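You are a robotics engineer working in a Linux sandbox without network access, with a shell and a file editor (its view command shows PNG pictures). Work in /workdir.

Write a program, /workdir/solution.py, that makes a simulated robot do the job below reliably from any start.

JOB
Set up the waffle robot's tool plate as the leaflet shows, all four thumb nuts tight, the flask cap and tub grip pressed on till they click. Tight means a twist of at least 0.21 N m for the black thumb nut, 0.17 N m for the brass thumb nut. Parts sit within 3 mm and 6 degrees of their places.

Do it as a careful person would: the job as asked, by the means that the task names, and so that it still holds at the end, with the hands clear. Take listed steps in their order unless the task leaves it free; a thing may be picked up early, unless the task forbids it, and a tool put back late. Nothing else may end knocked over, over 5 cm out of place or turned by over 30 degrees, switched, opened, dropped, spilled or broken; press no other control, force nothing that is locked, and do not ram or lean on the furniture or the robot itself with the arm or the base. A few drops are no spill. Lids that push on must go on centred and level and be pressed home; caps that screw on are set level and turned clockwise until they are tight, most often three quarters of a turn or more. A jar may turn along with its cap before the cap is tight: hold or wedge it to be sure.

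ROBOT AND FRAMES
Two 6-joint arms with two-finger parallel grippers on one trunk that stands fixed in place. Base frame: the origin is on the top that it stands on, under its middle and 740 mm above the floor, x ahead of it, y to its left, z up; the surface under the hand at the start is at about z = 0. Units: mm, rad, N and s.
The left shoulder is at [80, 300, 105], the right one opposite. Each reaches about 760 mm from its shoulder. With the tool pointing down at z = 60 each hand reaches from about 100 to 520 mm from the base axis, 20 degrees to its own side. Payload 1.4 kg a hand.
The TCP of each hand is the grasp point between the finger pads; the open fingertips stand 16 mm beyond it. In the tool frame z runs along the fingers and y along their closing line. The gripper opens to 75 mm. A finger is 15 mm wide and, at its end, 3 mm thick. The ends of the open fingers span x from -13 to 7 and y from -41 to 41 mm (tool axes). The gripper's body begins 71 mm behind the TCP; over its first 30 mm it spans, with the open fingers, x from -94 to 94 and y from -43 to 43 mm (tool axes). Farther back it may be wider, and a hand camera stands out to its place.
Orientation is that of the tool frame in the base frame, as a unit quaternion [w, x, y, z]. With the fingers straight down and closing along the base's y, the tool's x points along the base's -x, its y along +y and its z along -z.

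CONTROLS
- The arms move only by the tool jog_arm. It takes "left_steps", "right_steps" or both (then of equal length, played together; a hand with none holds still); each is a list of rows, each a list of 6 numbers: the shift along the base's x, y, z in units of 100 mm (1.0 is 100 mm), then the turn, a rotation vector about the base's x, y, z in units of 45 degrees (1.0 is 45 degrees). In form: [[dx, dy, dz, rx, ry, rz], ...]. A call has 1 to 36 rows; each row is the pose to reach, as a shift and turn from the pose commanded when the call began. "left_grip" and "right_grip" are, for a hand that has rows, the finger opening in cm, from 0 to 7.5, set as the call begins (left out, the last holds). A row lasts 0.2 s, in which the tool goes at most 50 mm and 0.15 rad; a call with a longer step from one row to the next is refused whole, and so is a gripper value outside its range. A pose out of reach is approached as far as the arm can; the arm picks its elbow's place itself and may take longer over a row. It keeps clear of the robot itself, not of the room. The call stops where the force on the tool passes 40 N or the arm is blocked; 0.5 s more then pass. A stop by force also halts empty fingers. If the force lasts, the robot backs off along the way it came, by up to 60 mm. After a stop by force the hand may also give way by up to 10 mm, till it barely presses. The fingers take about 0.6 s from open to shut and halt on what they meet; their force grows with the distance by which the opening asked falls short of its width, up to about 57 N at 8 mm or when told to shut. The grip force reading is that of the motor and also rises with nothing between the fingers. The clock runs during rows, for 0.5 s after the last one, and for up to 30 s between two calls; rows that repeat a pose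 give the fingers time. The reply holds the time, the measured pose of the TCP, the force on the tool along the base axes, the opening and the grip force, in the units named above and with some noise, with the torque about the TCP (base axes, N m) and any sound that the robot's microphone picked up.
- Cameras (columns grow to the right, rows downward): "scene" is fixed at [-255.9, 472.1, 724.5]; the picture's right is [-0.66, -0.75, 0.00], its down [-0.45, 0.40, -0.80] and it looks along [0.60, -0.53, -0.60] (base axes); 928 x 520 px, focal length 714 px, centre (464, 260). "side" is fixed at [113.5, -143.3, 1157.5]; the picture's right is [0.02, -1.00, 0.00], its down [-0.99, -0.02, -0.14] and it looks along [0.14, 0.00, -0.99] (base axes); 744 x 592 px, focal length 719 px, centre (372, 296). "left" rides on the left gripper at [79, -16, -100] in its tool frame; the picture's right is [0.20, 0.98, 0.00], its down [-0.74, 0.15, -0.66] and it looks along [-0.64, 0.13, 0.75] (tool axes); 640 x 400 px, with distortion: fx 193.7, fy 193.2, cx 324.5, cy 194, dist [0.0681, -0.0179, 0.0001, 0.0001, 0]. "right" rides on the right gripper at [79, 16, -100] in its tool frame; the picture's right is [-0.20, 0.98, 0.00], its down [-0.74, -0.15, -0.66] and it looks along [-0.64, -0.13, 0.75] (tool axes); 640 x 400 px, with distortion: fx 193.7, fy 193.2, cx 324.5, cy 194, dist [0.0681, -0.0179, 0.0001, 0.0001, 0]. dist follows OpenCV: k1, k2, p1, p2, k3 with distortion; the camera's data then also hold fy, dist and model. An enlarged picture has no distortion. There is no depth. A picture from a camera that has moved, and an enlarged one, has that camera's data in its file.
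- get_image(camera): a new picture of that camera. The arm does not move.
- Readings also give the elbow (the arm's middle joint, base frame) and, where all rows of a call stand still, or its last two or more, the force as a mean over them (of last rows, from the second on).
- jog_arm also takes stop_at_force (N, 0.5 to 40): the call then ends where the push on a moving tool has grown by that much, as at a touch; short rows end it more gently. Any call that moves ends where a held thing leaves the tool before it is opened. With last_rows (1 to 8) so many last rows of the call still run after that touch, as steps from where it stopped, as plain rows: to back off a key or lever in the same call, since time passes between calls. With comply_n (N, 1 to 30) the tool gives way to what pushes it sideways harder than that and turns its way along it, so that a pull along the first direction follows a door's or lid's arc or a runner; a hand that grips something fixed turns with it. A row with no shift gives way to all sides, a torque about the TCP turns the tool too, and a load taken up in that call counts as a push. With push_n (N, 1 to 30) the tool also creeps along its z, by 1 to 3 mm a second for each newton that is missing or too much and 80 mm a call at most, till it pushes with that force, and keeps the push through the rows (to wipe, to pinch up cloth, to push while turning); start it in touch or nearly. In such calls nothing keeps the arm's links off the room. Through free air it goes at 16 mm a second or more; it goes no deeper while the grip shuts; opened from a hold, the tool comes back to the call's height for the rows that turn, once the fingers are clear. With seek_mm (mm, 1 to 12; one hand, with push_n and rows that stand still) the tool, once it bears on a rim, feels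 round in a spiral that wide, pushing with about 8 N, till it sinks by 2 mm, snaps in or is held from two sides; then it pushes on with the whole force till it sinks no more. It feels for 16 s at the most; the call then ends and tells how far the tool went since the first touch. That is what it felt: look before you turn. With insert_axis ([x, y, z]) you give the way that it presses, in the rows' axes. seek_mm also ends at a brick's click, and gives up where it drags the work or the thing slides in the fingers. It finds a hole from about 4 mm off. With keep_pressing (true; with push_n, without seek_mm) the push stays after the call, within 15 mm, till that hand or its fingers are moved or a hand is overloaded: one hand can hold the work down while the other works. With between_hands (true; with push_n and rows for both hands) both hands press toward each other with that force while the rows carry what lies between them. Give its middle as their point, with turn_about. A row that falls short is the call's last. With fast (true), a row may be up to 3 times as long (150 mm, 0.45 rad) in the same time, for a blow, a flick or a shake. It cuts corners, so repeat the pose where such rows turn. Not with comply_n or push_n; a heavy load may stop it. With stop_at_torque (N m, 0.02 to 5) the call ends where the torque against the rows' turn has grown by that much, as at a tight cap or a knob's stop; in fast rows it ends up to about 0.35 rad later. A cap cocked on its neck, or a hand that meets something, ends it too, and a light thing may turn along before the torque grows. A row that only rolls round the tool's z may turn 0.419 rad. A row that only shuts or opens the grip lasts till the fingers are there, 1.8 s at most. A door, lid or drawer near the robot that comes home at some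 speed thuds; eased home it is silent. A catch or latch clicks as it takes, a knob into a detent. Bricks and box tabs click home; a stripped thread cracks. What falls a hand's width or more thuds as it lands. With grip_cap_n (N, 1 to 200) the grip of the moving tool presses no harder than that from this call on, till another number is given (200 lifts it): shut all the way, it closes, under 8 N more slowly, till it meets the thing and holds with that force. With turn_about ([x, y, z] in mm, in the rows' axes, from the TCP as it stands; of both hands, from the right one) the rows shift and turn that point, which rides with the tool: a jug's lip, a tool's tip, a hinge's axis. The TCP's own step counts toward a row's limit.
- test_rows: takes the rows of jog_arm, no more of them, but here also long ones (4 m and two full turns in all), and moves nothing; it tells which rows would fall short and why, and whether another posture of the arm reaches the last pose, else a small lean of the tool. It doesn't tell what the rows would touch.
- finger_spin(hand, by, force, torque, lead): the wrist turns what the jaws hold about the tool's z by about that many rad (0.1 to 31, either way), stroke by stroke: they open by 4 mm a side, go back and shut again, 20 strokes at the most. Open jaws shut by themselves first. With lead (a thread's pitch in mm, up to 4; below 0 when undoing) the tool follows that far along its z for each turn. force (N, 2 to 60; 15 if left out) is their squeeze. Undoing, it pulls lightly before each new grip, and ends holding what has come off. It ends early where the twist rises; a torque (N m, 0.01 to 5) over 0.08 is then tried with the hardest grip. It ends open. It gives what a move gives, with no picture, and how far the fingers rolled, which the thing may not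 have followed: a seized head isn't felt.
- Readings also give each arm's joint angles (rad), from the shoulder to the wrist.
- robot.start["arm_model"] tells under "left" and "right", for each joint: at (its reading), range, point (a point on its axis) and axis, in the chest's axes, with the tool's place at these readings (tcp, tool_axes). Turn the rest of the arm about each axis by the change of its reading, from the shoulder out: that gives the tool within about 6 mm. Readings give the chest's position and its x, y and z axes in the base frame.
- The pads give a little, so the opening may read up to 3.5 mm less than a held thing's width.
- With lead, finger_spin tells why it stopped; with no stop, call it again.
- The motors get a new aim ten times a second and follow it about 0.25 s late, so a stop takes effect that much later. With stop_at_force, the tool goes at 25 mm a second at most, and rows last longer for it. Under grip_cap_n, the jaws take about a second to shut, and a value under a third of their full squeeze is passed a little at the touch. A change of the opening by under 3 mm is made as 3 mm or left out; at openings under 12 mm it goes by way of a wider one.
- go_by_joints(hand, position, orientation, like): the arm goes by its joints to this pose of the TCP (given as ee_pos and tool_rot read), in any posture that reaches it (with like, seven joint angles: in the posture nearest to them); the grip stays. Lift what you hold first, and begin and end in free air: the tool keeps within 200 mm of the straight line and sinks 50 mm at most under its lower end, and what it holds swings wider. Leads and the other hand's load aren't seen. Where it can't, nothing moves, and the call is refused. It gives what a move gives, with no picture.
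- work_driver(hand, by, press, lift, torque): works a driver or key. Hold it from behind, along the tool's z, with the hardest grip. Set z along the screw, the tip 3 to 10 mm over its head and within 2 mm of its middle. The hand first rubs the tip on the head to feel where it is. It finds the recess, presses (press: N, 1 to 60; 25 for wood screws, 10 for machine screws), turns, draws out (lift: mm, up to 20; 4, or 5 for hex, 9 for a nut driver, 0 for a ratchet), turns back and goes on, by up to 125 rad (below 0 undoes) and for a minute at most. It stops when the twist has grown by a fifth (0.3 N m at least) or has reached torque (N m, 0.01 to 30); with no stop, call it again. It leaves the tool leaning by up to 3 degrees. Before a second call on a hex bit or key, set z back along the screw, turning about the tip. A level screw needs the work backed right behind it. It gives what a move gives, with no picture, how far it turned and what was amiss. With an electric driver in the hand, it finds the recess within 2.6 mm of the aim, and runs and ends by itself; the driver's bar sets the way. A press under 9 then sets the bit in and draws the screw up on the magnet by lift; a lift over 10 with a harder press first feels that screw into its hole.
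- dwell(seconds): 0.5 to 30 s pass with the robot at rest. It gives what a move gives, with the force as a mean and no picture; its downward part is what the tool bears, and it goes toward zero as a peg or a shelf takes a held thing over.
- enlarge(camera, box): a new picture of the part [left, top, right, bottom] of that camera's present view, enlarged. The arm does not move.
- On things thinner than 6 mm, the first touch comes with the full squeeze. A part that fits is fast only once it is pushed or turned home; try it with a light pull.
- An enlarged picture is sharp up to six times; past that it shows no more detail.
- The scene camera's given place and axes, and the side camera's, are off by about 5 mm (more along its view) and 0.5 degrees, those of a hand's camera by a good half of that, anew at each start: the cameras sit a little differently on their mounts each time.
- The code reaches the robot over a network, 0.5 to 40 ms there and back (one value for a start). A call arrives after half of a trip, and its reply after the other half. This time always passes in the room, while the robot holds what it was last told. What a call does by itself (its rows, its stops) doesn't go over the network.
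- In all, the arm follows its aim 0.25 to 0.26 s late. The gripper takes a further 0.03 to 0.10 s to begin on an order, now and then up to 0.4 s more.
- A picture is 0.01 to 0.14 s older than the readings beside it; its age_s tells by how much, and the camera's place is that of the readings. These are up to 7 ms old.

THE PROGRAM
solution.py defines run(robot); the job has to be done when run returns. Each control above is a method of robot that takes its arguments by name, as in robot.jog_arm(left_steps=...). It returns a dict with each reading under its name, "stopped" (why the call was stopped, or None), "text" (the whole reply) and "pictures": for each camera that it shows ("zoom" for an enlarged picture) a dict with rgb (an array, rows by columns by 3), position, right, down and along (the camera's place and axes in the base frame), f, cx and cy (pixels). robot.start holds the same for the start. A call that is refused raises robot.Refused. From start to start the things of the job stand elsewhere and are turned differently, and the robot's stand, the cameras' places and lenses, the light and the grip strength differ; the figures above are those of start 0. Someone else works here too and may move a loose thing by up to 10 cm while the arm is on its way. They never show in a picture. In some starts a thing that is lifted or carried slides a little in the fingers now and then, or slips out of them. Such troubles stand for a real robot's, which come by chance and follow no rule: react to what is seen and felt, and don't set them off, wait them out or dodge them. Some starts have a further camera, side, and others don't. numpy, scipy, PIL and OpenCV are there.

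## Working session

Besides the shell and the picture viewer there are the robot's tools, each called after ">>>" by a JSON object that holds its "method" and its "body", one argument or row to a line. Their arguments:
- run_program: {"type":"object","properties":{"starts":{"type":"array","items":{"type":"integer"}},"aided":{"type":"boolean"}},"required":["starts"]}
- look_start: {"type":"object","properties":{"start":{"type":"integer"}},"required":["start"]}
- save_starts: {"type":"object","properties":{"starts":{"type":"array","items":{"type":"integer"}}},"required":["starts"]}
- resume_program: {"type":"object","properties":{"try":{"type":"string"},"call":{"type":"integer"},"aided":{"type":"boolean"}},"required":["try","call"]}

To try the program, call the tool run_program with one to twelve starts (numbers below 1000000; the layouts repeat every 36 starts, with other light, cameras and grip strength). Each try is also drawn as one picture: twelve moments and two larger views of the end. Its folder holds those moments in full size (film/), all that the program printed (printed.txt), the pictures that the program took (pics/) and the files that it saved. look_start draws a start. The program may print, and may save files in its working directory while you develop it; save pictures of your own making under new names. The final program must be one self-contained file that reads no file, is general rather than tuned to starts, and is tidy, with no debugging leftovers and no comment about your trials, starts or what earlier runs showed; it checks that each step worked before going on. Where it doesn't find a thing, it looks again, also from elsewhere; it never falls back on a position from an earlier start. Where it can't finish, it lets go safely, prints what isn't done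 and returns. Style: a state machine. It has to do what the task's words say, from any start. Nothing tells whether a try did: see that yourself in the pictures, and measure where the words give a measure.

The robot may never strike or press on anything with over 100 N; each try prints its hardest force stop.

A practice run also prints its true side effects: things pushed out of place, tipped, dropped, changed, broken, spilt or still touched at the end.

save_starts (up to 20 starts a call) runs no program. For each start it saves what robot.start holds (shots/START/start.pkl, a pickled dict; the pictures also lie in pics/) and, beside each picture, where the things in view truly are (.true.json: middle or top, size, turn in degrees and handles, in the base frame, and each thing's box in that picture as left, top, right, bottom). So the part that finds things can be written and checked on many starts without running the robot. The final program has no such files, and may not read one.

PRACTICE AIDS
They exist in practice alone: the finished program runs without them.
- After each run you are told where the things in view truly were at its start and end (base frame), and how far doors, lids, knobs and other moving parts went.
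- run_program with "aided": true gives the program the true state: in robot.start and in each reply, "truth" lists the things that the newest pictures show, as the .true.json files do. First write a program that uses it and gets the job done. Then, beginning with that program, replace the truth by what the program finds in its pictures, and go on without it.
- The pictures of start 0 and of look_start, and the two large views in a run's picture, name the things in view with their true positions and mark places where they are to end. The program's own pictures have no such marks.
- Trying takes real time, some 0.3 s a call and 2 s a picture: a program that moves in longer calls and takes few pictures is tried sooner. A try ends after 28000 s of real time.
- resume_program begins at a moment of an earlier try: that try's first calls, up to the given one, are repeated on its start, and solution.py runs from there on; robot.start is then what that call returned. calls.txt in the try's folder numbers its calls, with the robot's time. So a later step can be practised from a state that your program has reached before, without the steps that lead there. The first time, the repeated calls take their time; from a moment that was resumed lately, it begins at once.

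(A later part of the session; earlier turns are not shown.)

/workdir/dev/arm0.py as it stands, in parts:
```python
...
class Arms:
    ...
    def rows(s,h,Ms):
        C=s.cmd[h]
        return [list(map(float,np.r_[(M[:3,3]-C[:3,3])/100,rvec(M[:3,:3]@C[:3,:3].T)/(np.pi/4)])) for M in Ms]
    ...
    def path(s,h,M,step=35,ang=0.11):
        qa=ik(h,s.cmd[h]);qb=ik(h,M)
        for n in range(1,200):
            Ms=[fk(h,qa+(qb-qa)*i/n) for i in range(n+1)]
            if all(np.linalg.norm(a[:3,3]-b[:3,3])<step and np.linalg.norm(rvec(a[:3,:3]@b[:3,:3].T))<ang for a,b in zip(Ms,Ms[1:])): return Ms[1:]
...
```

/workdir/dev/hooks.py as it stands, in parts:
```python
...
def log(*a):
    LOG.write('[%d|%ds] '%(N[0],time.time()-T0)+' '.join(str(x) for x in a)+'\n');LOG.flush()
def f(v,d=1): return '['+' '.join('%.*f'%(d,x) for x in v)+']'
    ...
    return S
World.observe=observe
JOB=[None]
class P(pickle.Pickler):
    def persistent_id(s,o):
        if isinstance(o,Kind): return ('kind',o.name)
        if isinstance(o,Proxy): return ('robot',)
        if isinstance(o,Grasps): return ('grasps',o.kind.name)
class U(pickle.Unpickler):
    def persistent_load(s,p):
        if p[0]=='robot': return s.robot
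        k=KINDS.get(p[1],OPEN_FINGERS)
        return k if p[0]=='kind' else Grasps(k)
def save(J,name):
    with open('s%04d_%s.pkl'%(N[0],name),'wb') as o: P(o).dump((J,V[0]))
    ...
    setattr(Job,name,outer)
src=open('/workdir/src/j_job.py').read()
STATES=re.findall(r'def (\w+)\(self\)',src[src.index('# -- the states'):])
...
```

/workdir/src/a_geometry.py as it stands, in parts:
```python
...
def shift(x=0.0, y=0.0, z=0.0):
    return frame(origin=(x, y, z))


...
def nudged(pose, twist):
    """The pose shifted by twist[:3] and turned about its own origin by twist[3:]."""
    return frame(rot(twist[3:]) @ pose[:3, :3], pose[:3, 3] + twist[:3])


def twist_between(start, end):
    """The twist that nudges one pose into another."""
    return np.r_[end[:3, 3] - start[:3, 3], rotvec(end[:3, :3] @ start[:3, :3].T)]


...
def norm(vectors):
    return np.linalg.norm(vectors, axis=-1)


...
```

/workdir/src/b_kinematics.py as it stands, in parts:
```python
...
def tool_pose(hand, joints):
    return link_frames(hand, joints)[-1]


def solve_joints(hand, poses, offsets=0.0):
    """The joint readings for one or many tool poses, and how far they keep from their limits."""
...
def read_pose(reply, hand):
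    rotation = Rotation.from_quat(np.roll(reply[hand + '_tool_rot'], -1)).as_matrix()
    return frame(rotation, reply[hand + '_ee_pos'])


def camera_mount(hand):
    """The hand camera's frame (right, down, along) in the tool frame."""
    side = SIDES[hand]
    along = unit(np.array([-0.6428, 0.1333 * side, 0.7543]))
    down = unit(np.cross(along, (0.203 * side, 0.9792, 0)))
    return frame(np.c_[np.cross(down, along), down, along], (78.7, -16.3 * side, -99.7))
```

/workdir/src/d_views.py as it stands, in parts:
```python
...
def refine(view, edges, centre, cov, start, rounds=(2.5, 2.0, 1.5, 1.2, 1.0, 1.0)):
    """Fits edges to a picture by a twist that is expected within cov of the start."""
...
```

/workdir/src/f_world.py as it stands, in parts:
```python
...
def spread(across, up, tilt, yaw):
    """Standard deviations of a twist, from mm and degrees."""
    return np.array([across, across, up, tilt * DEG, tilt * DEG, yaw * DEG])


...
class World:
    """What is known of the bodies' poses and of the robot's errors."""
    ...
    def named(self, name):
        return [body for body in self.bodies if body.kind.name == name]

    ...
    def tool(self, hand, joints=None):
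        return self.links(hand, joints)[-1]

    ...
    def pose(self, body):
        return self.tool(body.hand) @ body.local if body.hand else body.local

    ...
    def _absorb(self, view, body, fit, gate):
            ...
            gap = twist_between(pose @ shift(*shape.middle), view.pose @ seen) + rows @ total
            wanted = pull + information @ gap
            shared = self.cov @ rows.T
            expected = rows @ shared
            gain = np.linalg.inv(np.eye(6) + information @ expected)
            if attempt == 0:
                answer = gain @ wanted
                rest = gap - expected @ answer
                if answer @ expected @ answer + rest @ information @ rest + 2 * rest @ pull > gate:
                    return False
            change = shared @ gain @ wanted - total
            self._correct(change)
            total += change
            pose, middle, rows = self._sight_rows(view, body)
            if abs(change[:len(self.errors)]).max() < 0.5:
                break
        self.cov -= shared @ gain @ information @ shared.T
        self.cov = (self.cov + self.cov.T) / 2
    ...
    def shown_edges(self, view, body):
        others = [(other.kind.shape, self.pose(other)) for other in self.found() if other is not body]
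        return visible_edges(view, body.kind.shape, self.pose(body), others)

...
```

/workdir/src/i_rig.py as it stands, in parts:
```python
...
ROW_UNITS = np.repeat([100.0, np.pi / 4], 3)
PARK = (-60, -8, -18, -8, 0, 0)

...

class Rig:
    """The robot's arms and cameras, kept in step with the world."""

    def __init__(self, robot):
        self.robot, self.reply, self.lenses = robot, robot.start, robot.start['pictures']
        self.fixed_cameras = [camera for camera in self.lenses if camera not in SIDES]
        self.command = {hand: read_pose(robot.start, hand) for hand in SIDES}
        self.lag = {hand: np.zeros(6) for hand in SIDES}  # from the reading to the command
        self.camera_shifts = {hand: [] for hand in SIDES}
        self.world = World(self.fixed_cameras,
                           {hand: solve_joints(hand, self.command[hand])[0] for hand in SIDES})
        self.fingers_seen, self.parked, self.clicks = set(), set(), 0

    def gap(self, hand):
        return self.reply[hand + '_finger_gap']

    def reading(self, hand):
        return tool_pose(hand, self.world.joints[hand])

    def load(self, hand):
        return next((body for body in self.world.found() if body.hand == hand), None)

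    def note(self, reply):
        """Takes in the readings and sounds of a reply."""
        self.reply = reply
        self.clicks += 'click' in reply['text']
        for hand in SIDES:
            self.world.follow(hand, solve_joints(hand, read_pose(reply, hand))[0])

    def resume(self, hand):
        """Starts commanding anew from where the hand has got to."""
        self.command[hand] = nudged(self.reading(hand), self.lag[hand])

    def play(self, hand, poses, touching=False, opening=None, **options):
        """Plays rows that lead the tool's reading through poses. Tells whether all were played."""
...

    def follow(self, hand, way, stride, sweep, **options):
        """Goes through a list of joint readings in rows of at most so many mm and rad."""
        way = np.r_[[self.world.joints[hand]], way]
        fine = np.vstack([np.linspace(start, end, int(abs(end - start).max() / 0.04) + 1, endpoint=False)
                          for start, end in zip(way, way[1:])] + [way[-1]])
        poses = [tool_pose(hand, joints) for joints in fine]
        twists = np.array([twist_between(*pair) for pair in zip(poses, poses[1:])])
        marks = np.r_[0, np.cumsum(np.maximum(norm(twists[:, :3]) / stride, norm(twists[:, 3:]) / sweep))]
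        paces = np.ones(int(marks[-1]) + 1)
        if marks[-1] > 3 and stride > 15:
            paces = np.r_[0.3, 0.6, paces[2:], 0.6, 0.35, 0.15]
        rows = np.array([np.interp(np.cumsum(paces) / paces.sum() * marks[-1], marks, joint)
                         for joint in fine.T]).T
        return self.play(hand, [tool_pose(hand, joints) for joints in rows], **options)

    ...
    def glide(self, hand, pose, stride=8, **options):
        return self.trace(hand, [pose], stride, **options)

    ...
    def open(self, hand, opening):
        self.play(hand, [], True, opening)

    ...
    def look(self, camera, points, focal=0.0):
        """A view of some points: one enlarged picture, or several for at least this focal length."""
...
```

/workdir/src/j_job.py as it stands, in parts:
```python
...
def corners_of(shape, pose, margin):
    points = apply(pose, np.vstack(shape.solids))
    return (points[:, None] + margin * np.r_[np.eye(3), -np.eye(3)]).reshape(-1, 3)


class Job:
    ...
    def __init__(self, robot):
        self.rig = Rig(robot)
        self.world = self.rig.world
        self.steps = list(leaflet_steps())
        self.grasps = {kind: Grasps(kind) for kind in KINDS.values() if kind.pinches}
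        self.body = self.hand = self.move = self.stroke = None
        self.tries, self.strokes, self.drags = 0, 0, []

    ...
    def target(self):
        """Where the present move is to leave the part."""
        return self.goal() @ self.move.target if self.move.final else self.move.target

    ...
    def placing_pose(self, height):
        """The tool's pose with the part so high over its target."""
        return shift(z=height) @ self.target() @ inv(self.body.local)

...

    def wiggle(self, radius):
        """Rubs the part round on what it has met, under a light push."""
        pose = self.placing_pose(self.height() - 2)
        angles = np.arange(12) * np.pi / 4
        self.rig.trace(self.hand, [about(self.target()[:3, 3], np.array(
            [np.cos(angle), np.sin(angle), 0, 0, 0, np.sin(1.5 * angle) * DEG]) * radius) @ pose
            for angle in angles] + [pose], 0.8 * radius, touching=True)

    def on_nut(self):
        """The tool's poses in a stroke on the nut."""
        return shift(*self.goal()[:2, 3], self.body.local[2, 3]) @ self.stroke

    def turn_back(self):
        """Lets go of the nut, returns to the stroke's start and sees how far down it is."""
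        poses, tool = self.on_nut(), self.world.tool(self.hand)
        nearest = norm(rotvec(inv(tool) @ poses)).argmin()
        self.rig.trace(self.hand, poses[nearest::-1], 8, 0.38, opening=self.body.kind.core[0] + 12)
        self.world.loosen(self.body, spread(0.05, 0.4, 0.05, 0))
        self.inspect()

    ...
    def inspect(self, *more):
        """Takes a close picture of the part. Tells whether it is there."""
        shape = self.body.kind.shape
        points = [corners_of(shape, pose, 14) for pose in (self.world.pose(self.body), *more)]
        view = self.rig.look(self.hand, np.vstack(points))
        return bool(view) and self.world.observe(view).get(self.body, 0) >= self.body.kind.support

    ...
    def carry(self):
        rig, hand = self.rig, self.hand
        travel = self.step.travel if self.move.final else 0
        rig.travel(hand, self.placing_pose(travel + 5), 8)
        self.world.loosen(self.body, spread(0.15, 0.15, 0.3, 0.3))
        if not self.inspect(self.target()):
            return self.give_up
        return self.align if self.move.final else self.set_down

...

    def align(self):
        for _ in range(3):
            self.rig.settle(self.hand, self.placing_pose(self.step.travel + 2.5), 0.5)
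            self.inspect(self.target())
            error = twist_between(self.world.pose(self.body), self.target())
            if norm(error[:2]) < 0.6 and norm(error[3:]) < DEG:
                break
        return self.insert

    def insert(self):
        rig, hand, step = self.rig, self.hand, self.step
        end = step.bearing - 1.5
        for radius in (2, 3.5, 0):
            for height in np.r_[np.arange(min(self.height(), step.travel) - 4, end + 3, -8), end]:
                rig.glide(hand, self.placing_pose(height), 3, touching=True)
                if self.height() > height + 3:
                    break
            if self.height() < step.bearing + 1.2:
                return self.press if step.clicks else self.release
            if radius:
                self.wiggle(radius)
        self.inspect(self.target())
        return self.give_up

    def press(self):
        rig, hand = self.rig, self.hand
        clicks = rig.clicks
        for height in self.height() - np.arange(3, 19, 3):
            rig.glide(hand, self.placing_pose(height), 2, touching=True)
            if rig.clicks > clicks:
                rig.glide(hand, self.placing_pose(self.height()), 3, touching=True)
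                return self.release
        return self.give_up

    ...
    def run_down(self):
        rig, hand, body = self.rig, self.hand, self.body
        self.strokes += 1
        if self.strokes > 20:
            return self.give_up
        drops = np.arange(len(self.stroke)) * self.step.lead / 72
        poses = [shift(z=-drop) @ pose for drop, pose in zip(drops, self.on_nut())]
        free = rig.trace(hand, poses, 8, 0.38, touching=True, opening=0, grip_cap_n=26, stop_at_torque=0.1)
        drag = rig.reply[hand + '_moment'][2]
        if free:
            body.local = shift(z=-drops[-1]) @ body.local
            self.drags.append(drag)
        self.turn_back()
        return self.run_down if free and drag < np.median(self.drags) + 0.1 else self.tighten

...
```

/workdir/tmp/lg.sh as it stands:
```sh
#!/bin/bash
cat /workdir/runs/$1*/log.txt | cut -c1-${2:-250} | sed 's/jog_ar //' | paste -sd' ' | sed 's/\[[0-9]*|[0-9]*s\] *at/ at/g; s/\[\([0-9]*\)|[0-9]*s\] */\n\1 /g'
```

```bash
cd /workdir; tmp/lg.sh 021 420
```

```text
81 r 2 [-3.5 1.3 -11.1]  -> [248.2 -200.5 53.7] F [1 -1 1] M [-0.04 0.08 0.03] gap 29.2 57.0   t96 
82 r 1 [-0.1 -0.6 0.0]  -> [248.8 -201.1 53.9] F [3 1 -1] M [-0.04 0.07 -0.03] gap 29.2 56.3   t97 
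83 r 1 [-0.7 -0.0 -0.2]  -> [247.7 -201.8 52.7] F [3 2 -1] M [-0.07 0.03 -0.04] gap 29.2 56.8   t98 
83 err [-2.9 -0.7 24.2][-0.1 -0.1 0.0] 
84 r 2 [0.0 0.0 0.0] {'push_n': 8, 'seek_mm': 3.5, 'insert_axis': [0, 0, -1]} -> [246.8 -201.7 49.1] F [-2 -1 11] M [0.08 0.07 -0.02] gap 29.2 56.8  the right tool went since the first touch: [-0.2, -0.2, -0.2] t115 
84 None : [[1.0, 0.0, 0.0001], [0.0, 1.0, -0.0001], [-0.0001, 0.0001, 1.0]] 
84 err [-4.2 -1.0 18.2][0.9 1.4 -0.5] 
85 view 18 right plate 0.85 cradle 0.85 
85 held err [-4.1 -0.8 18.4][1.1 1.3 -0.5] slide [0.6 0.4 -1.4][-0.1 -0.5 -0.3] 
86 r 1 [3.9 0.3 -2.1]  -> [246.9 -201.5 48.9] F [-0 -0 16] M [0.06 0.23 -0.04] gap 29.2 56.0   t116 
87 r 2 [0.0 -0.1 11.6]  -> [254.6 -201.1 54.3] F [-0 -1 -2] M [0.02 0.10 0.01] gap 29.2 56.1   t117 
88 r 1 [0.0 2.6 -5.0]  -> [255.3 -198.4 51.1] F [1 -1 1] M [0.04 0.12 0.00] gap 29.2 56.6   t118 
89 r 1 [-4.6 -0.5 2.4]  -> [252.2 -198.9 51.9] F [-2 -1 -2] M [-0.01 0.01 0.06] gap 29.2 56.4   t118 
90 r 1 [-1.5 0.0 1.6]  -> [250.8 -199.8 53.2] F [-1 -0 -2] M [-0.02 -0.02 -0.01] gap 29.2 56.8   t119 
90 err [0.0 1.4 24.7][-0.2 -0.0 -0.1] 
91 r 2 [0.0 0.0 0.0] {'push_n': 8, 'seek_mm': 3.5, 'insert_axis': [0, 0, -1]} -> [249.8 -199.9 49.0] F [4 0 9] M [0.02 0.15 -0.05] gap 29.2 56.6  the right tool went since the first touch: [-0.4, 0.0, -0.2] t137 
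91 None : [[1.0, 0.0, 0.0001], [0.0, 1.0, -0.0001], [-0.0001, 0.0001, 1.0]] 
91 err [-1.3 1.7 18.0][0.2 1.5 0.1] 
92 view 19 right plate 0.87 cradle 0.83 
92 held err [-1.4 1.3 17.9][0.3 1.6 -0.2] slide [0.6 0.4 -1.4][-0.1 -0.5 -0.3] 
93 r 1 [1.0 -1.3 -2.6]  -> [249.5 -200.2 48.7] F [4 1 18] M [-0.05 0.25 -0.01] gap 29.2 57.1   t137 
94 r 2 [0.0 -0.1 12.1]  -> [256.0 -199.4 54.0] F [-0 1 -3] M [0.06 0.05 -0.04] gap 29.2 56.3   t138 
95 r 1 [-0.0 0.0 -5.0]  -> [255.7 -199.8 50.4] F [1 0 1] M [0.01 0.11 0.02] gap 29.2 56.4   t139 
96 r 1 [-4.9 -1.5 3.1]  -> [252.6 -201.3 52.0] F [2 1 -1] M [-0.02 -0.01 -0.05] gap 29.2 56.2   t140 
97 r 1 [-1.8 0.0 1.5]  -> [250.9 -202.0 53.5] F [-2 1 -3] M [-0.04 0.00 -0.01] gap 29.2 57.0   t141 
97 err [0.1 -1.2 25.0][-0.1 -0.0 -0.3] 
98 r 2 [0.0 0.0 0.0] {'push_n': 8, 'seek_mm': 3.5, 'insert_axis': [0, 0, -1]} -> [251.4 -202.7 27.7] F [4 3 10] M [-0.15 0.35 -0.02] gap 29.2 56.9  the right tool went since the first touch: [-0.2, -0.1, 0.1] t160 
98 None : [[1.0, 0.0, 0.0001], [0.0, 1.0, -0.0001], [-0.0001, 0.0001, 1.0]] 
98 err [0.6 -2.3 -1.6][0.4 0.5 -0.5] 
99 view 20 right plate 0.81 cradle 0.70 
99 held err [0.3 -0.8 -1.4][0.6 0.4 -0.4] slide [0.7 0.4 -1.7][-0.2 -0.6 -0.3] 
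100 r 1 [-0.4 0.3 -0.7]  -> [250.9 -201.7 27.4] F [4 2 12] M [-0.07 0.37 -0.04] gap 29.2 57.0   t161 
101 r 4 [0.0 -0.0 31.4]  -> [252.9 -203.2 53.9] F [0 -0 -4] M [0.04 -0.03 -0.01] gap 29.2 56.5   t162 
102 r 1 [2.0 -1.9 -5.0]  -> [255.3 -205.2 50.4] F [-0 1 0] M [0.02 0.11 -0.09] gap 29.2 56.8   t163 
103 r 1 [-2.4 1.0 3.0]  -> [253.7 -203.9 51.9] F [-2 -2 -1] M [0.02 0.01 0.03] gap 29.2 57.0   t163 
104 r 1 [-0.8 -0.2 1.5]  -> [253.5 -204.9 53.5] F [2 1 -0] M [-0.04 0.00 -0.02] gap 29.2 56.8   t164 
104 err [2.7 -2.8 25.5][-0.1 -0.3 0.1] 
105 r 2 [0.0 0.0 0.0] {'push_n': 8, 'seek_mm': 3.5, 'insert_axis': [0, 0, -1]} -> [253.2 -206.1 48.6] F [2 2 9] M [0.07 0.27 -0.01] gap 29.2 56.4  the right tool went since the first touch: [-0.1, 0.1, -0.7] t182 
105 None : [[1.0, 0.0, 0.0001], [0.0, 1.0, -0.0001], [-0.0001, 0.0001, 1.0]] 
105 err [1.9 -4.2 16.8][0.8 2.2 -0.1] 
106 view 21 right plate 0.85 cradle 0.79 
106 held err [1.2 -3.0 16.9][1.0 2.1 0.0] slide [0.6 0.4 -1.8][-0.2 -0.7 -0.3] 
107 r 1 [-1.8 3.3 -3.3]  -> [252.0 -204.5 48.6] F [4 -1 20] M [0.21 0.35 -0.02] gap 29.2 57.0   t182 
108 r 2 [-0.2 0.5 13.1]  -> [259.3 -205.3 53.5] F [-1 -0 -3] M [0.05 0.11 0.08] gap 29.2 56.5   t183
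```

```bash
cd /workdir; cat > tmp/fr2.py <<'E'
import sys,pickle;sys.path[:0]=['src','dev']
from h_planner import *
np.set_printoptions(linewidth=220,suppress=True,precision=1)
for h in ('right','left'):
    hand,D=pickle.load(open('tmp/fr_%s.pkl'%h,'rb'))
    C=np.array([x[0] for x in D]);Q=np.array([x[1] for x in D])
    PC=np.array([tool_pose(h,c)[:3,3] for c in C]);PQ=np.array([tool_pose(h,c)[:3,3] for c in Q])
    for k in range(3):
        for a in range(3): print('xyz'[k],'xyz'[a],(PQ-PC[-41])[16*k:16*k+16,a]) if h=='right' else None
    print((PQ-PC[-41])[48:54].T)
    # play model
    from scipy.optimize import least_squares
    def model(p):
        q=Q[0].copy();out=[]
        for c in C:
            q=np.clip(q,c-p[:6]-abs(p[6:12]),c-p[:6]+abs(p[6:12]));out.append(q)
        return np.array(out)
    def res(p):
        M=model(p*DEG);return np.concatenate([twist_between(tool_pose(h,m),tool_pose(h,q))*np.r_[1,1,1,200,200,200] for m,q in zip(M,Q)])
    r=least_squares(res,np.r_[(C-Q).mean(0)/DEG,np.full(6,0.15)],diff_step=1e-2)
    print(np.round(r.x,2).tolist());R=r.fun.reshape(-1,6);print('rms',R[:54].std(0).round(2).tolist(),R[54:].std(0).round(2).tolist())
E
python3 tmp/fr2.py
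```

```text
x x [ 0.4  0.1  0.6  0.6 -0.1 -0.1  0.  -0.7 -0.8 -0.7 -0.7 -0.7 -0.4 -0.4 -0.5 -0.7]
x y [-0.2 -0.4  0.2  0.3 -0.3 -0.3 -0.2 -0.3  0.  -0.4 -0.1  0.1 -0.2 -0.2 -0.3  0.1]
x z [-0.3  0.3  2.1  3.2  4.   4.9  4.7  3.9  3.4  2.5  1.2  0.7 -0.7 -0.7 -0.7 -0.6]
y x [ 0.1  0.8  2.3  3.2  4.6  5.5  5.3  4.7  2.9  1.9  1.7  0.2 -0.2 -1.1 -1.  -0.6]
y y [ 0.1 -0.1  0.2 -0.5  0.4  0.3  0.5  0.1  0.1 -0.6 -0.2 -0.7 -0.1 -0.5 -0.3 -0.7]
y z [-0.8 -0.6 -0.2 -0.6  0.2  0.1  0.1 -0.4 -0.6 -0.9 -0.1 -0.4  0.1 -0.3 -0.4 -0.5]
z x [-0.7 -0.5 -0.4 -0.2 -0.4 -0.7  0.2 -0.1  0.  -0.1 -0.3 -0.4 -0.3 -0.8 -0.8 -0.6]
z y [ 0.1  0.8  2.5  3.   3.9  5.3  4.9  4.8  3.4  2.6  1.4  0.4 -0.3 -1.6 -1.1 -0.8]
z z [-0.5 -0.9 -1.  -0.2 -0.4 -0.4 -0.  -0.1 -0.6 -0.  -0.5 -0.9 -0.3 -0.3 -0.4 -0.3]
[[-0.6 -0.6 -0.6 -0.6 -0.6 -0.6]
 [-0.5 -0.5 -0.5 -0.5 -0.5 -0.5]
 [-0.4 -0.3 -0.3 -0.3 -0.3 -0.3]]
[-0.03, -0.23, 0.1, -0.21, 0.02, 0.07, 0.05, 0.09, 0.07, 0.1, 0.19, 0.32]
rms [0.38, 0.27, 0.34, 0.15, 0.36, 0.25] [0.5, 0.4, 0.35, 0.47, 0.59, 0.47]
[[-0.7 -0.6 -0.6 -0.6 -0.6 -0.5]
 [-0.5 -0.5 -0.5 -0.6 -0.6 -0.6]
 [-0.3 -0.2 -0.2 -0.2 -0.1 -0.1]]
[-0.07, 0.08, -0.22, 0.06, 0.15, 0.01, 0.04, 0.17, 0.12, 0.21, 0.2, 0.21]
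rms [0.34, 0.35, 0.43, 0.27, 0.24, 0.28] [0.51, 0.44, 0.44, 0.54, 0.42, 0.42]
```

```bash
cd /workdir; cat > tmp/x1.py <<'E'
rig,w,hand=J.rig,J.world,J.hand
base=J.placing_pose(36)
rig.glide(hand,base)
J.inspect(J.target())
c0=rig.command[hand].copy();rig.lag[hand]=np.zeros(6)
plate=w.named('plate')[0]
pts=np.vstack([corners_of(J.body.kind.shape,p,14) for p in (w.pose(J.body),J.target())])
D=[]
def cmd(p,n=1):
    rig.play(hand,[p]*n,touching=True)
    rd=read_pose(rig.reply,hand);ja=rig.reply[hand+'_joint angles']
    v=rig.look(hand,pts)
    e=w.shown_edges(v,plate);mid=w.tool(hand)[:3,3]
    cov=np.diag(spread(1,1,0.3,0.3)**2)
    fit=refine(v,e,mid,cov,np.zeros(6))
    D.append((p,rd,v.given@inv(camera_mount(hand)),w.tool(hand),inv(fit.motion)@w.tool(hand),ja,fit.support))
for ax in (2,0,1):
    for v in (1,2,3,4,5,4,3,2,1,0,-1,0):
        t=np.zeros(6);t[ax]=v;cmd(nudged(c0,t))
for i in range(3): cmd(c0,1)
pickle.dump((hand,D),open('/workdir/tmp/fv_%s.pkl'%hand,'wb'))
E
cat > tmp/fr3.py <<'E'
import sys,pickle;sys.path[:0]=['src','dev']
from h_planner import *
np.set_printoptions(linewidth=250,suppress=True,precision=1,floatmode='fixed')
hand,D=pickle.load(open('tmp/fv_right.pkl','rb'))
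for a in range(3):
    for k,n in ((0,'cmd '),(1,'read'),(2,'cam '),(4,'true')):
        P=np.array([d[k][:3,3] for d in D]);C=np.array([d[0][:3,3] for d in D])
        v=(P-C)[:,a] if k else C[:,a]-C[-1,a]
        print('xyz'[a],n,' '.join('%4.1f'%x for x in v-(v.mean() if k else 0)))
for a in range(3):
    for k,n in ((1,'read'),(2,'cam '),(4,'true')):
        v=np.array([twist_between(d[0],d[k])[3+a]/DEG*10 for d in D]);print('r'+'xyz'[a],n,' '.join('%4.1f'%x for x in v-v.mean()))
print(np.array([d[5] for d in D])[:12].T*1000)
E
```

```text
(no output)
```

>>> {"method": "resume_program", "body": {
  "try": "016_start0",
  "call": 80
}}

```text
start 0: the program ran to its end; ended at 126 s after 80 calls; force stops 0; side effects: waffle cradle is still touched; picture: runs/022_start0/film.png
truly, at the start (base frame, mm): fork dock middle [314.0, 127.0, 6.0], turned 166.0 degrees; flask holder middle [141.0, -54.0, 18.0], turned -163.0 degrees; tub cradle middle [271.0, -405.0, 8.0], turned 98.0 degrees; fork body middle [505.0, -20.0, 23.0], turned 155.0 degrees; fork skewer middle [426.0, 231.0, 6.0], turned -14.0 degrees; fork skewer middle [514.0, 221.0, 6.0], turned -39.0 degrees; fork clamp middle [475.0, 112.0, 8.0], turned -95.0 degrees; small flask middle [545.0, -540.0, 46.0], turned 49.0 degrees; small batter tub middle [212.0, -540.0, 23.0], turned -19.0 degrees; corded pull block middle [476.0, -190.0, 16.0], turned -13.0 degrees; oil brush middle [542.0, -457.0, 36.0], turned -129.0 degrees; black thumb nut middle [479.0, 48.0, 8.0], turned -101.0 degrees; black thumb nut middle [216.0, 111.0, 8.0], turned 154.0 degrees; black thumb nut middle [158.0, -241.0, 8.0], turned -20.0 degrees; brass thumb nut middle [507.0, -111.0, 8.0],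 turned -60.0 degrees; flask cap middle [437.0, -118.0, 9.0], turned -78.0 degrees
truly, at the end (base frame, mm): fork dock middle [314.0, 127.0, 6.0], turned 166.0 degrees; flask holder middle [141.0, -54.0, 18.0], turned -163.0 degrees; tub cradle middle [314.0, -198.0, 55.0], turned -90.0 degrees; fork body middle [505.0, -20.0, 23.0], turned 155.0 degrees; fork skewer middle [426.0, 231.0, 6.0], turned -14.0 degrees; fork skewer middle [514.0, 221.0, 6.0], turned -39.0 degrees; fork clamp middle [475.0, 112.0, 8.0], turned -95.0 degrees; small flask middle [545.0, -540.0, 46.0], turned 49.0 degrees; small batter tub middle [212.0, -540.0, 23.0], turned -19.0 degrees; corded pull block middle [476.0, -190.0, 16.0], turned -13.0 degrees; oil brush middle [542.0, -457.0, 36.0], turned -129.0 degrees; black thumb nut middle [479.0, 48.0, 8.0], turned -101.0 degrees; black thumb nut middle [216.0, 111.0, 8.0], turned 154.0 degrees; black thumb nut middle [158.0, -241.0, 8.0], turned -20.0 degrees; brass thumb nut middle [507.0, -111.0, 8.0], turned -60.0 degrees; flask cap middle [437.0, -118.0, 9.0], turned -78.0 degrees
```

```bash
cd /workdir; python3 tmp/fr3.py
```

```text
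x cmd   0.0  0.0  0.0  0.0  0.0  0.0  0.0  0.0  0.0  0.0  0.0  0.0  1.0  2.0  3.0  4.0  5.0  4.0  3.0  2.0  1.0  0.0 -1.0  0.0  0.0  0.0  0.0  0.0  0.0  0.0  0.0  0.0  0.0  0.0  0.0  0.0  0.0  0.0  0.0
x read  1.1  0.9  0.6  0.5  0.2  0.3 -0.2  0.5 -0.2 -0.3 -0.5 -0.6 -1.1 -0.3 -1.0 -0.4 -0.0 -0.0  0.4  0.6  1.1  0.5  0.3 -0.4 -0.4  0.3 -0.1 -0.1 -0.6 -0.2  0.1  0.3  0.6 -0.2 -0.0 -0.3 -0.3 -0.3 -0.2
x cam   0.9  0.8  0.4  0.3  0.3  0.3 -0.1  0.5 -0.5 -0.6 -0.4 -0.6 -1.0 -0.3 -1.0 -0.2 -0.2  0.3  0.7  0.5  1.0  0.6  0.3 -0.3 -0.4  0.1 -0.3 -0.3 -0.5 -0.2  0.1  0.2  0.4 -0.3  0.2 -0.2 -0.2 -0.1 -0.1
x true  1.5  1.1  0.9  0.7  0.6  0.6 -0.1  0.5 -0.5 -0.7 -0.5 -0.5 -1.0 -0.4 -1.4 -0.9 -0.6  0.1  0.4  0.4  1.1  1.1  0.5 -0.5 -0.3  0.3 -0.1 -0.0 -0.3 -0.2 -0.2 -0.1  0.0 -0.7 -0.2 -0.2 -0.2 -0.2 -0.1
y cmd   0.0  0.0  0.0  0.0  0.0  0.0  0.0  0.0  0.0  0.0  0.0  0.0  0.0  0.0  0.0  0.0  0.0  0.0  0.0  0.0  0.0  0.0  0.0  0.0  1.0  2.0  3.0  4.0  5.0  4.0  3.0  2.0  1.0  0.0 -1.0  0.0  0.0  0.0  0.0
y read  0.3  0.3  0.3  0.2  0.3  0.3 -0.0 -0.1 -0.3 -0.3 -0.1 -0.2  0.2  0.3  0.2  0.8  0.8  0.7  0.6 -0.2 -0.2  0.1 -0.2 -0.5 -0.8 -0.9 -0.5 -1.4 -1.0 -0.5  0.2  0.5  0.9  0.7  0.4 -0.1 -0.1 -0.1 -0.1
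y cam   0.1  0.1  0.2  0.1  0.1  0.2 -0.0 -0.2 -0.4 -0.1 -0.4 -0.4  0.0  0.2  0.1  0.7  0.7  0.7  0.6  0.1  0.1  0.2 -0.3 -0.6 -0.9 -0.7 -0.3 -1.2 -1.2 -0.7  0.1  0.5  0.7  0.6  0.6  0.2  0.2  0.2  0.2
y true  0.1  0.0 -0.1 -0.2 -0.2 -0.2 -0.4 -0.2 -0.6 -0.4 -0.3 -0.2  0.0  0.7  0.7  1.2  1.3  0.8  0.5  0.1  0.0 -0.1 -0.6 -0.5 -1.3 -1.3 -0.9 -1.9 -1.6 -0.5  0.5  1.2  1.4  1.3  1.1  0.1  0.1  0.1  0.1
z cmd   1.0  2.0  3.0  4.0  5.0  4.0  3.0  2.0  1.0  0.0 -1.0  0.0  0.0  0.0  0.0  0.0  0.0  0.0  0.0  0.0  0.0  0.0  0.0  0.0  0.0  0.0  0.0  0.0  0.0  0.0  0.0  0.0  0.0  0.0  0.0  0.0  0.0  0.0  0.0
z read -0.2 -1.1 -1.3 -1.3 -0.6  0.2  0.3  1.1  0.4  0.5  0.8 -0.1 -0.3  0.6  0.2  0.1 -0.0 -0.0 -0.2  0.4  0.1  0.3  0.2  0.1 -0.1  0.4  0.4  0.4  0.1 -0.0  0.2  0.1 -0.0 -0.4 -0.2 -0.0 -0.0 -0.0  0.1
z cam  -0.1 -0.9 -0.9 -1.5 -0.7  0.0  0.3  1.0  0.5  0.7  0.8 -0.2 -0.3  0.5  0.1 -0.1  0.1 -0.2 -0.2  0.3 -0.0  0.5  0.2  0.1 -0.0  0.5  0.2  0.2  0.2  0.2  0.0  0.0  0.0 -0.4 -0.4 -0.2 -0.2 -0.2 -0.1
z true -0.1 -1.0 -1.2 -1.5 -0.7  0.3  0.5  1.2  0.5  0.8  1.0 -0.0 -0.3  0.5  0.1  0.1  0.1 -0.1 -0.2  0.3  0.1  0.1  0.1  0.2 -0.1  0.5  0.3  0.3  0.2  0.1  0.1  0.0 -0.1 -0.4 -0.4 -0.3 -0.3 -0.3 -0.2
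rx read  0.8 -0.3 -0.3 -0.3 -0.3 -0.3 -0.3 -0.3 -0.3 -0.3 -0.3 -0.3 -0.3 -0.3 -0.3 -0.3 -0.3  0.8  0.8  0.8  0.8 -0.3  0.8 -0.3 -0.3  0.8  0.8  0.8  0.8  0.8 -0.3 -0.3 -0.3 -0.3 -0.3 -0.3 -0.3 -0.3 -0.3
rx cam   0.4  0.3  0.1  0.1  0.3  0.4  0.0  0.4 -0.3 -0.1 -0.2 -0.2 -0.4  0.3 -0.1 -0.1 -0.2 -0.0 -0.2  0.2 -0.0  0.1  0.1 -0.0 -0.2  0.6  0.3  0.4  0.3  0.3  0.0 -0.1 -0.2 -0.4 -0.4 -0.5 -0.4 -0.4 -0.4
rx true  0.8  0.5  0.2  0.4  0.4  0.4  0.1  0.3 -0.3 -0.3  0.1  0.0 -0.3  0.4  0.1 -0.2  0.0 -0.3 -0.3  0.3 -0.0  0.1  0.1  0.1 -0.2  0.2  0.1 -0.0  0.0 -0.2 -0.1 -0.3 -0.2 -0.5 -0.4 -0.2 -0.3 -0.3 -0.2
ry read -1.9 -0.7 -0.7 -0.7 -0.7 -0.7  0.4 -0.7  0.4  0.4  0.4  0.4  0.4 -0.7  0.4  0.4  0.4  0.4  0.4 -0.7  0.4 -0.7  0.5 -0.7 -0.6 -0.7 -0.6 -0.6  0.5  0.5  0.5  0.5  0.4  0.4  1.6  0.4  0.4  0.4  0.4
ry cam  -1.3 -1.1 -0.3 -0.4 -0.9 -1.0  0.1 -0.6  0.3  0.1  0.4  0.6  0.9 -0.8 -0.0  0.2  0.4  0.6  0.7 -0.6  0.2  0.0 -0.2  0.1  0.5 -1.0 -0.4 -0.4 -0.3 -0.2 -0.1 -0.1  0.1  0.7  0.8  0.9  0.8  0.7  0.7
ry true -2.4 -1.5 -0.8 -0.6 -1.3 -1.1  0.3 -0.8  0.5  0.3  0.4  0.4  0.8 -1.0 -0.1  0.1  0.2  0.5  0.8 -0.5 -0.0  0.0 -0.2 -0.1  0.4 -1.3 -0.5 -0.8 -0.0  0.1  0.3  0.2  0.4  1.2  1.3  1.3  1.2  1.1  1.1
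rz read -1.5 -1.5 -1.5 -1.5 -1.5 -1.5 -1.5 -1.5 -1.5 -1.5 -1.5 -0.4 -0.4 -1.5 -1.5 -1.5 -1.5 -0.4  0.8  0.8  0.8  1.9  1.9  1.9  3.1  3.1  4.2  4.2  3.0  1.9  1.9  0.8 -1.5 -1.5 -1.6 -0.4 -0.4 -0.4 -0.4
rz cam  -2.0 -1.8 -1.6 -1.6 -1.5 -1.4 -1.4 -1.7 -1.4 -1.2 -1.0 -0.9 -0.7 -1.5 -1.9 -1.4 -1.3 -0.4  0.2  0.0  0.4  2.0  2.6  1.7  3.1  3.8  4.1  4.1  3.6  2.3  1.6  0.2 -1.4 -1.6 -1.5 -0.2 -0.1 -0.2 -0.2
rz true -2.9 -2.9 -2.9 -2.8 -2.5 -2.5 -2.5 -2.4 -2.5 -1.8 -1.4 -1.2 -1.3 -0.6 -0.6  0.2  0.4  0.3  0.4  0.6  0.4  1.1  1.7  2.0  2.2  3.0  3.4  3.4  2.9  2.9  2.8  1.8  0.4  0.0  0.1  0.2  0.1  0.2  0.1
[[ 419.0  419.0  419.0  421.0  421.0  421.0  421.0  419.0  419.0  421.0  421.0  421.0]
 [ -19.0  -19.0  -19.0  -21.0  -24.0  -23.0  -23.0  -21.0  -23.0  -21.0  -19.0  -19.0]
 [   0.0    0.0    0.0    0.0    0.0    0.0    0.0    0.0    0.0    0.0    0.0    0.0]
 [2086.0 2086.0 2082.0 2080.0 2075.0 2077.0 2080.0 2080.0 2087.0 2091.0 2091.0 2091.0]
 [1094.0 1094.0 1100.0 1101.0 1108.0 1108.0 1107.0 1103.0 1098.0 1094.0 1091.0 1093.0]
 [1613.0 1613.0 1613.0 1613.0 1613.0 1613.0 1613.0 1613.0 1613.0 1613.0 1613.0 1613.0]
 [ 476.0  476.0  476.0  476.0  476.0  476.0  476.0  476.0  476.0  476.0  475.0  475.0]]
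```

```bash
cd /workdir; python3 - <<'E'
def sub(path,a,b,cnt=1):
    s=open(path).read()
    assert a in s,(path,a)
    open(path,'w').write(s.replace(a,b,cnt))
sub('src/f_world.py',"""                if answer @ expected @ answer + rest @ information @ rest + 2 * rest @ pull > gate:
""","""                self.surprise = answer @ expected @ answer + rest @ information @ rest + 2 * rest @ pull
                if self.surprise > gate:
""")
s=open('src/i_rig.py').read()
a=s.index("class Rig:")
s=s[:a]+'''class Servo:
    """Leads an arm's commands so that its soft, sticky joints end at the readings asked for.

    Each joint trails its command by a sag and, along its way, by a dead band. Both are learnt.
    """

    def __init__(self, hand, pose):
        self.hand, self.command, self.ways = hand, pose, np.zeros(6)
        self.trails = np.c_[np.zeros(6), DEAD_BANDS]
        self.cov = np.array([np.diag([0.3 * DEG, 0.4 * band]) ** 2 for band in DEAD_BANDS])

    def lead(self, start, rows):
        """The poses to command for rows of joint readings."""
        poses = []
        for before, joints in zip([start, *rows], rows):
            self.ways = np.clip(self.ways + (joints - before) / (0.06 * DEG), -1, 1)
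            self.cov[:, 0, 0] += (0.012 * DEG) ** 2 + (0.3 * DEG) ** 2 * norm(joints - before)
            poses.append(tool_pose(self.hand, joints + self.trails[:, 0] + self.trails[:, 1] * self.ways))
        return poses

    def learn(self, joints):
        """Takes in the readings at the end of a move through free air."""
        shares = np.c_[np.ones(6), self.ways]
        misses = solve_joints(self.hand, self.command)[0] - joints - (shares * self.trails).sum(1)
        shared = np.einsum('jab,jb->ja', self.cov, shares)
        gains = shared / ((shared * shares).sum(1, keepdims=True) + (0.07 * DEG) ** 2)
        self.trails += gains * misses[:, None]
        self.trails[:, 1] = np.clip(self.trails[:, 1], 0, 3 * DEAD_BANDS)
        self.cov -= gains[:, :, None] * shared[:, None]

    def restart(self, pose):
        """After a stop, the robot goes on from its measured pose."""
        self.command, self.ways = pose, np.zeros(6)
        self.cov[:, 0, 0] += (0.2 * DEG) ** 2


'''+s[a:]
s=s.replace("PARK = (","DEAD_BANDS = np.array([0.05, 0.12, 0.1, 0.15, 0.19, 0.26]) * DEG\nPARK = (")
s=s.replace('''        self.command = {hand: read_pose(robot.start, hand) for hand in SIDES}
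        self.lag = {hand: np.zeros(6) for hand in SIDES}  # from the reading to the command
''','''        self.servos = {hand: Servo(hand, read_pose(robot.start, hand)) for hand in SIDES}
''')
s=s.replace('''        self.world = World(self.fixed_cameras,
                           {hand: solve_joints(hand, self.command[hand])[0] for hand in SIDES})
''','''        self.world = World(self.fixed_cameras, {hand: self.readings(hand) for hand in SIDES})
''')
s=s.replace('''    def reading(self, hand):
        return tool_pose(hand, self.world.joints[hand])
''','''    def readings(self, hand):
        return solve_joints(hand, read_pose(self.reply, hand))[0]
''')
s=s.replace("self.world.follow(hand, solve_joints(hand, read_pose(reply, hand))[0])","self.world.follow(hand, self.readings(hand))")
a=s.index("    def resume(self");b=s.index("    def follow(self")
s=s[:a]+'''    def play(self, hand, rows, touching=False, opening=None, **options):
        """Takes an arm through rows of joint readings. Tells whether it got to their end."""
        self.parked.discard(hand)
        servo = self.servos[hand]
        commands = servo.lead(self.world.joints[hand], rows)
        if opening is not None:
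            options[hand + '_grip'] = float(opening) / 10
            commands.insert(0, servo.command)
        for call in np.array_split(commands, (len(commands) + 35) // 36):
            options[hand + '_steps'] = [(twist_between(servo.command, each) / ROW_UNITS).tolist()
                                        for each in call]
            self.note(self.robot.jog_arm(**options))
            servo.command, stopped, load = call[-1], self.reply['stopped'], self.load(hand)
            if stopped:
                servo.restart(read_pose(self.reply, hand))
            if load and self.gap(hand) < load.width - 6:
                raise Slipped
            if stopped:
                if not touching:
                    raise Blocked
                return False
        if not touching:
            servo.learn(self.readings(hand))
        return True

'''+s[b:]
s=s.replace("return self.play(hand, [tool_pose(hand, joints) for joints in rows], **options)","return self.play(hand, rows, **options)")
open('src/i_rig.py','w').write(s)

s=open('src/j_job.py').read()
a=s.index("    def align(self)");b=s.index("    def press(self")
s=s[:a]+'''    def align(self):
        self.probes += 1
        if self.probes > 16:
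            return self.give_up
        for _ in range(2):
            self.rig.glide(self.hand, self.placing_pose(self.hover), touching=self.hover < self.step.travel)
            self.inspect(self.target())
            error = twist_between(self.world.pose(self.body), self.target())
            if norm(error[:2]) < 1.2 and norm(error[3:]) < DEG:
                break
        return self.insert

    def insert(self):
        rig, hand, step = self.rig, self.hand, self.step
        radius, angle = 0.3 * np.sqrt(max(self.probes - 2, 0)), 2.4 * self.probes
        aside = shift(radius * np.cos(angle), radius * np.sin(angle))
        end = step.bearing - 2
        for height in np.r_[np.arange(self.hover - 7.5, end + 3, -7), end]:
            rig.glide(hand, aside @ self.placing_pose(height), 3, touching=True)
            if self.height() > height + 2.8:
                self.hover = min(self.height() + 3.5, step.travel + 2)
                return self.align
        return self.press if step.clicks else self.release

'''+s[b:]
a=s.index("    def wiggle(self");b=s.index("    def on_nut(self")
s=s[:a]+s[b:]
s=s.replace("        return self.align if self.move.final","        self.hover, self.probes = travel + 2, 0\n        return self.align if self.move.final")
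s=s.replace("self.tries, self.strokes, self.drags = 0, 0, []","self.tries, self.probes, self.hover, self.strokes, self.drags = 0, 0, 0.0, 0, []")
s=s.replace("grip_cap_n=26, stop_at_torque=0.1)","grip_cap_n=26, stop_at_torque=0.1,\n                         fast=True)")
s=s.replace("8, 0.38, opening=self.body.kind.core[0] + 12)","8, 0.38, opening=self.body.kind.core[0] + 12, fast=True)")
open('src/j_job.py','w').write(s)
s=open('dev/hooks.py').read()
s=s.replace("World.observe=observe","""World.observe=observe
_abs=World._absorb
def absorb(w,v,b,fit,gate):
    r=_abs(w,v,b,fit,gate)
    if not r and fit.support>0.6: log('      gated',b.kind.name,'%.2f %d/%d'%(fit.support,w.surprise,gate))
    return r
World._absorb=absorb
_play=Rig.play
def play(rig,hand,rows,*a,**k):
    try: return _play(rig,hand,rows,*a,**k)
    finally:
        if len(rows): log('      at',f((read_pose(rig.reply,hand)-tool_pose(hand,rows[-1]))[:3,3]))
Rig.play=play""")
open('dev/hooks.py','w').write(s)
E
echo '{"keep":0}' > dev/cfg.json; cd src; python3 -c "import j_job"
```

```text
(no output)
```

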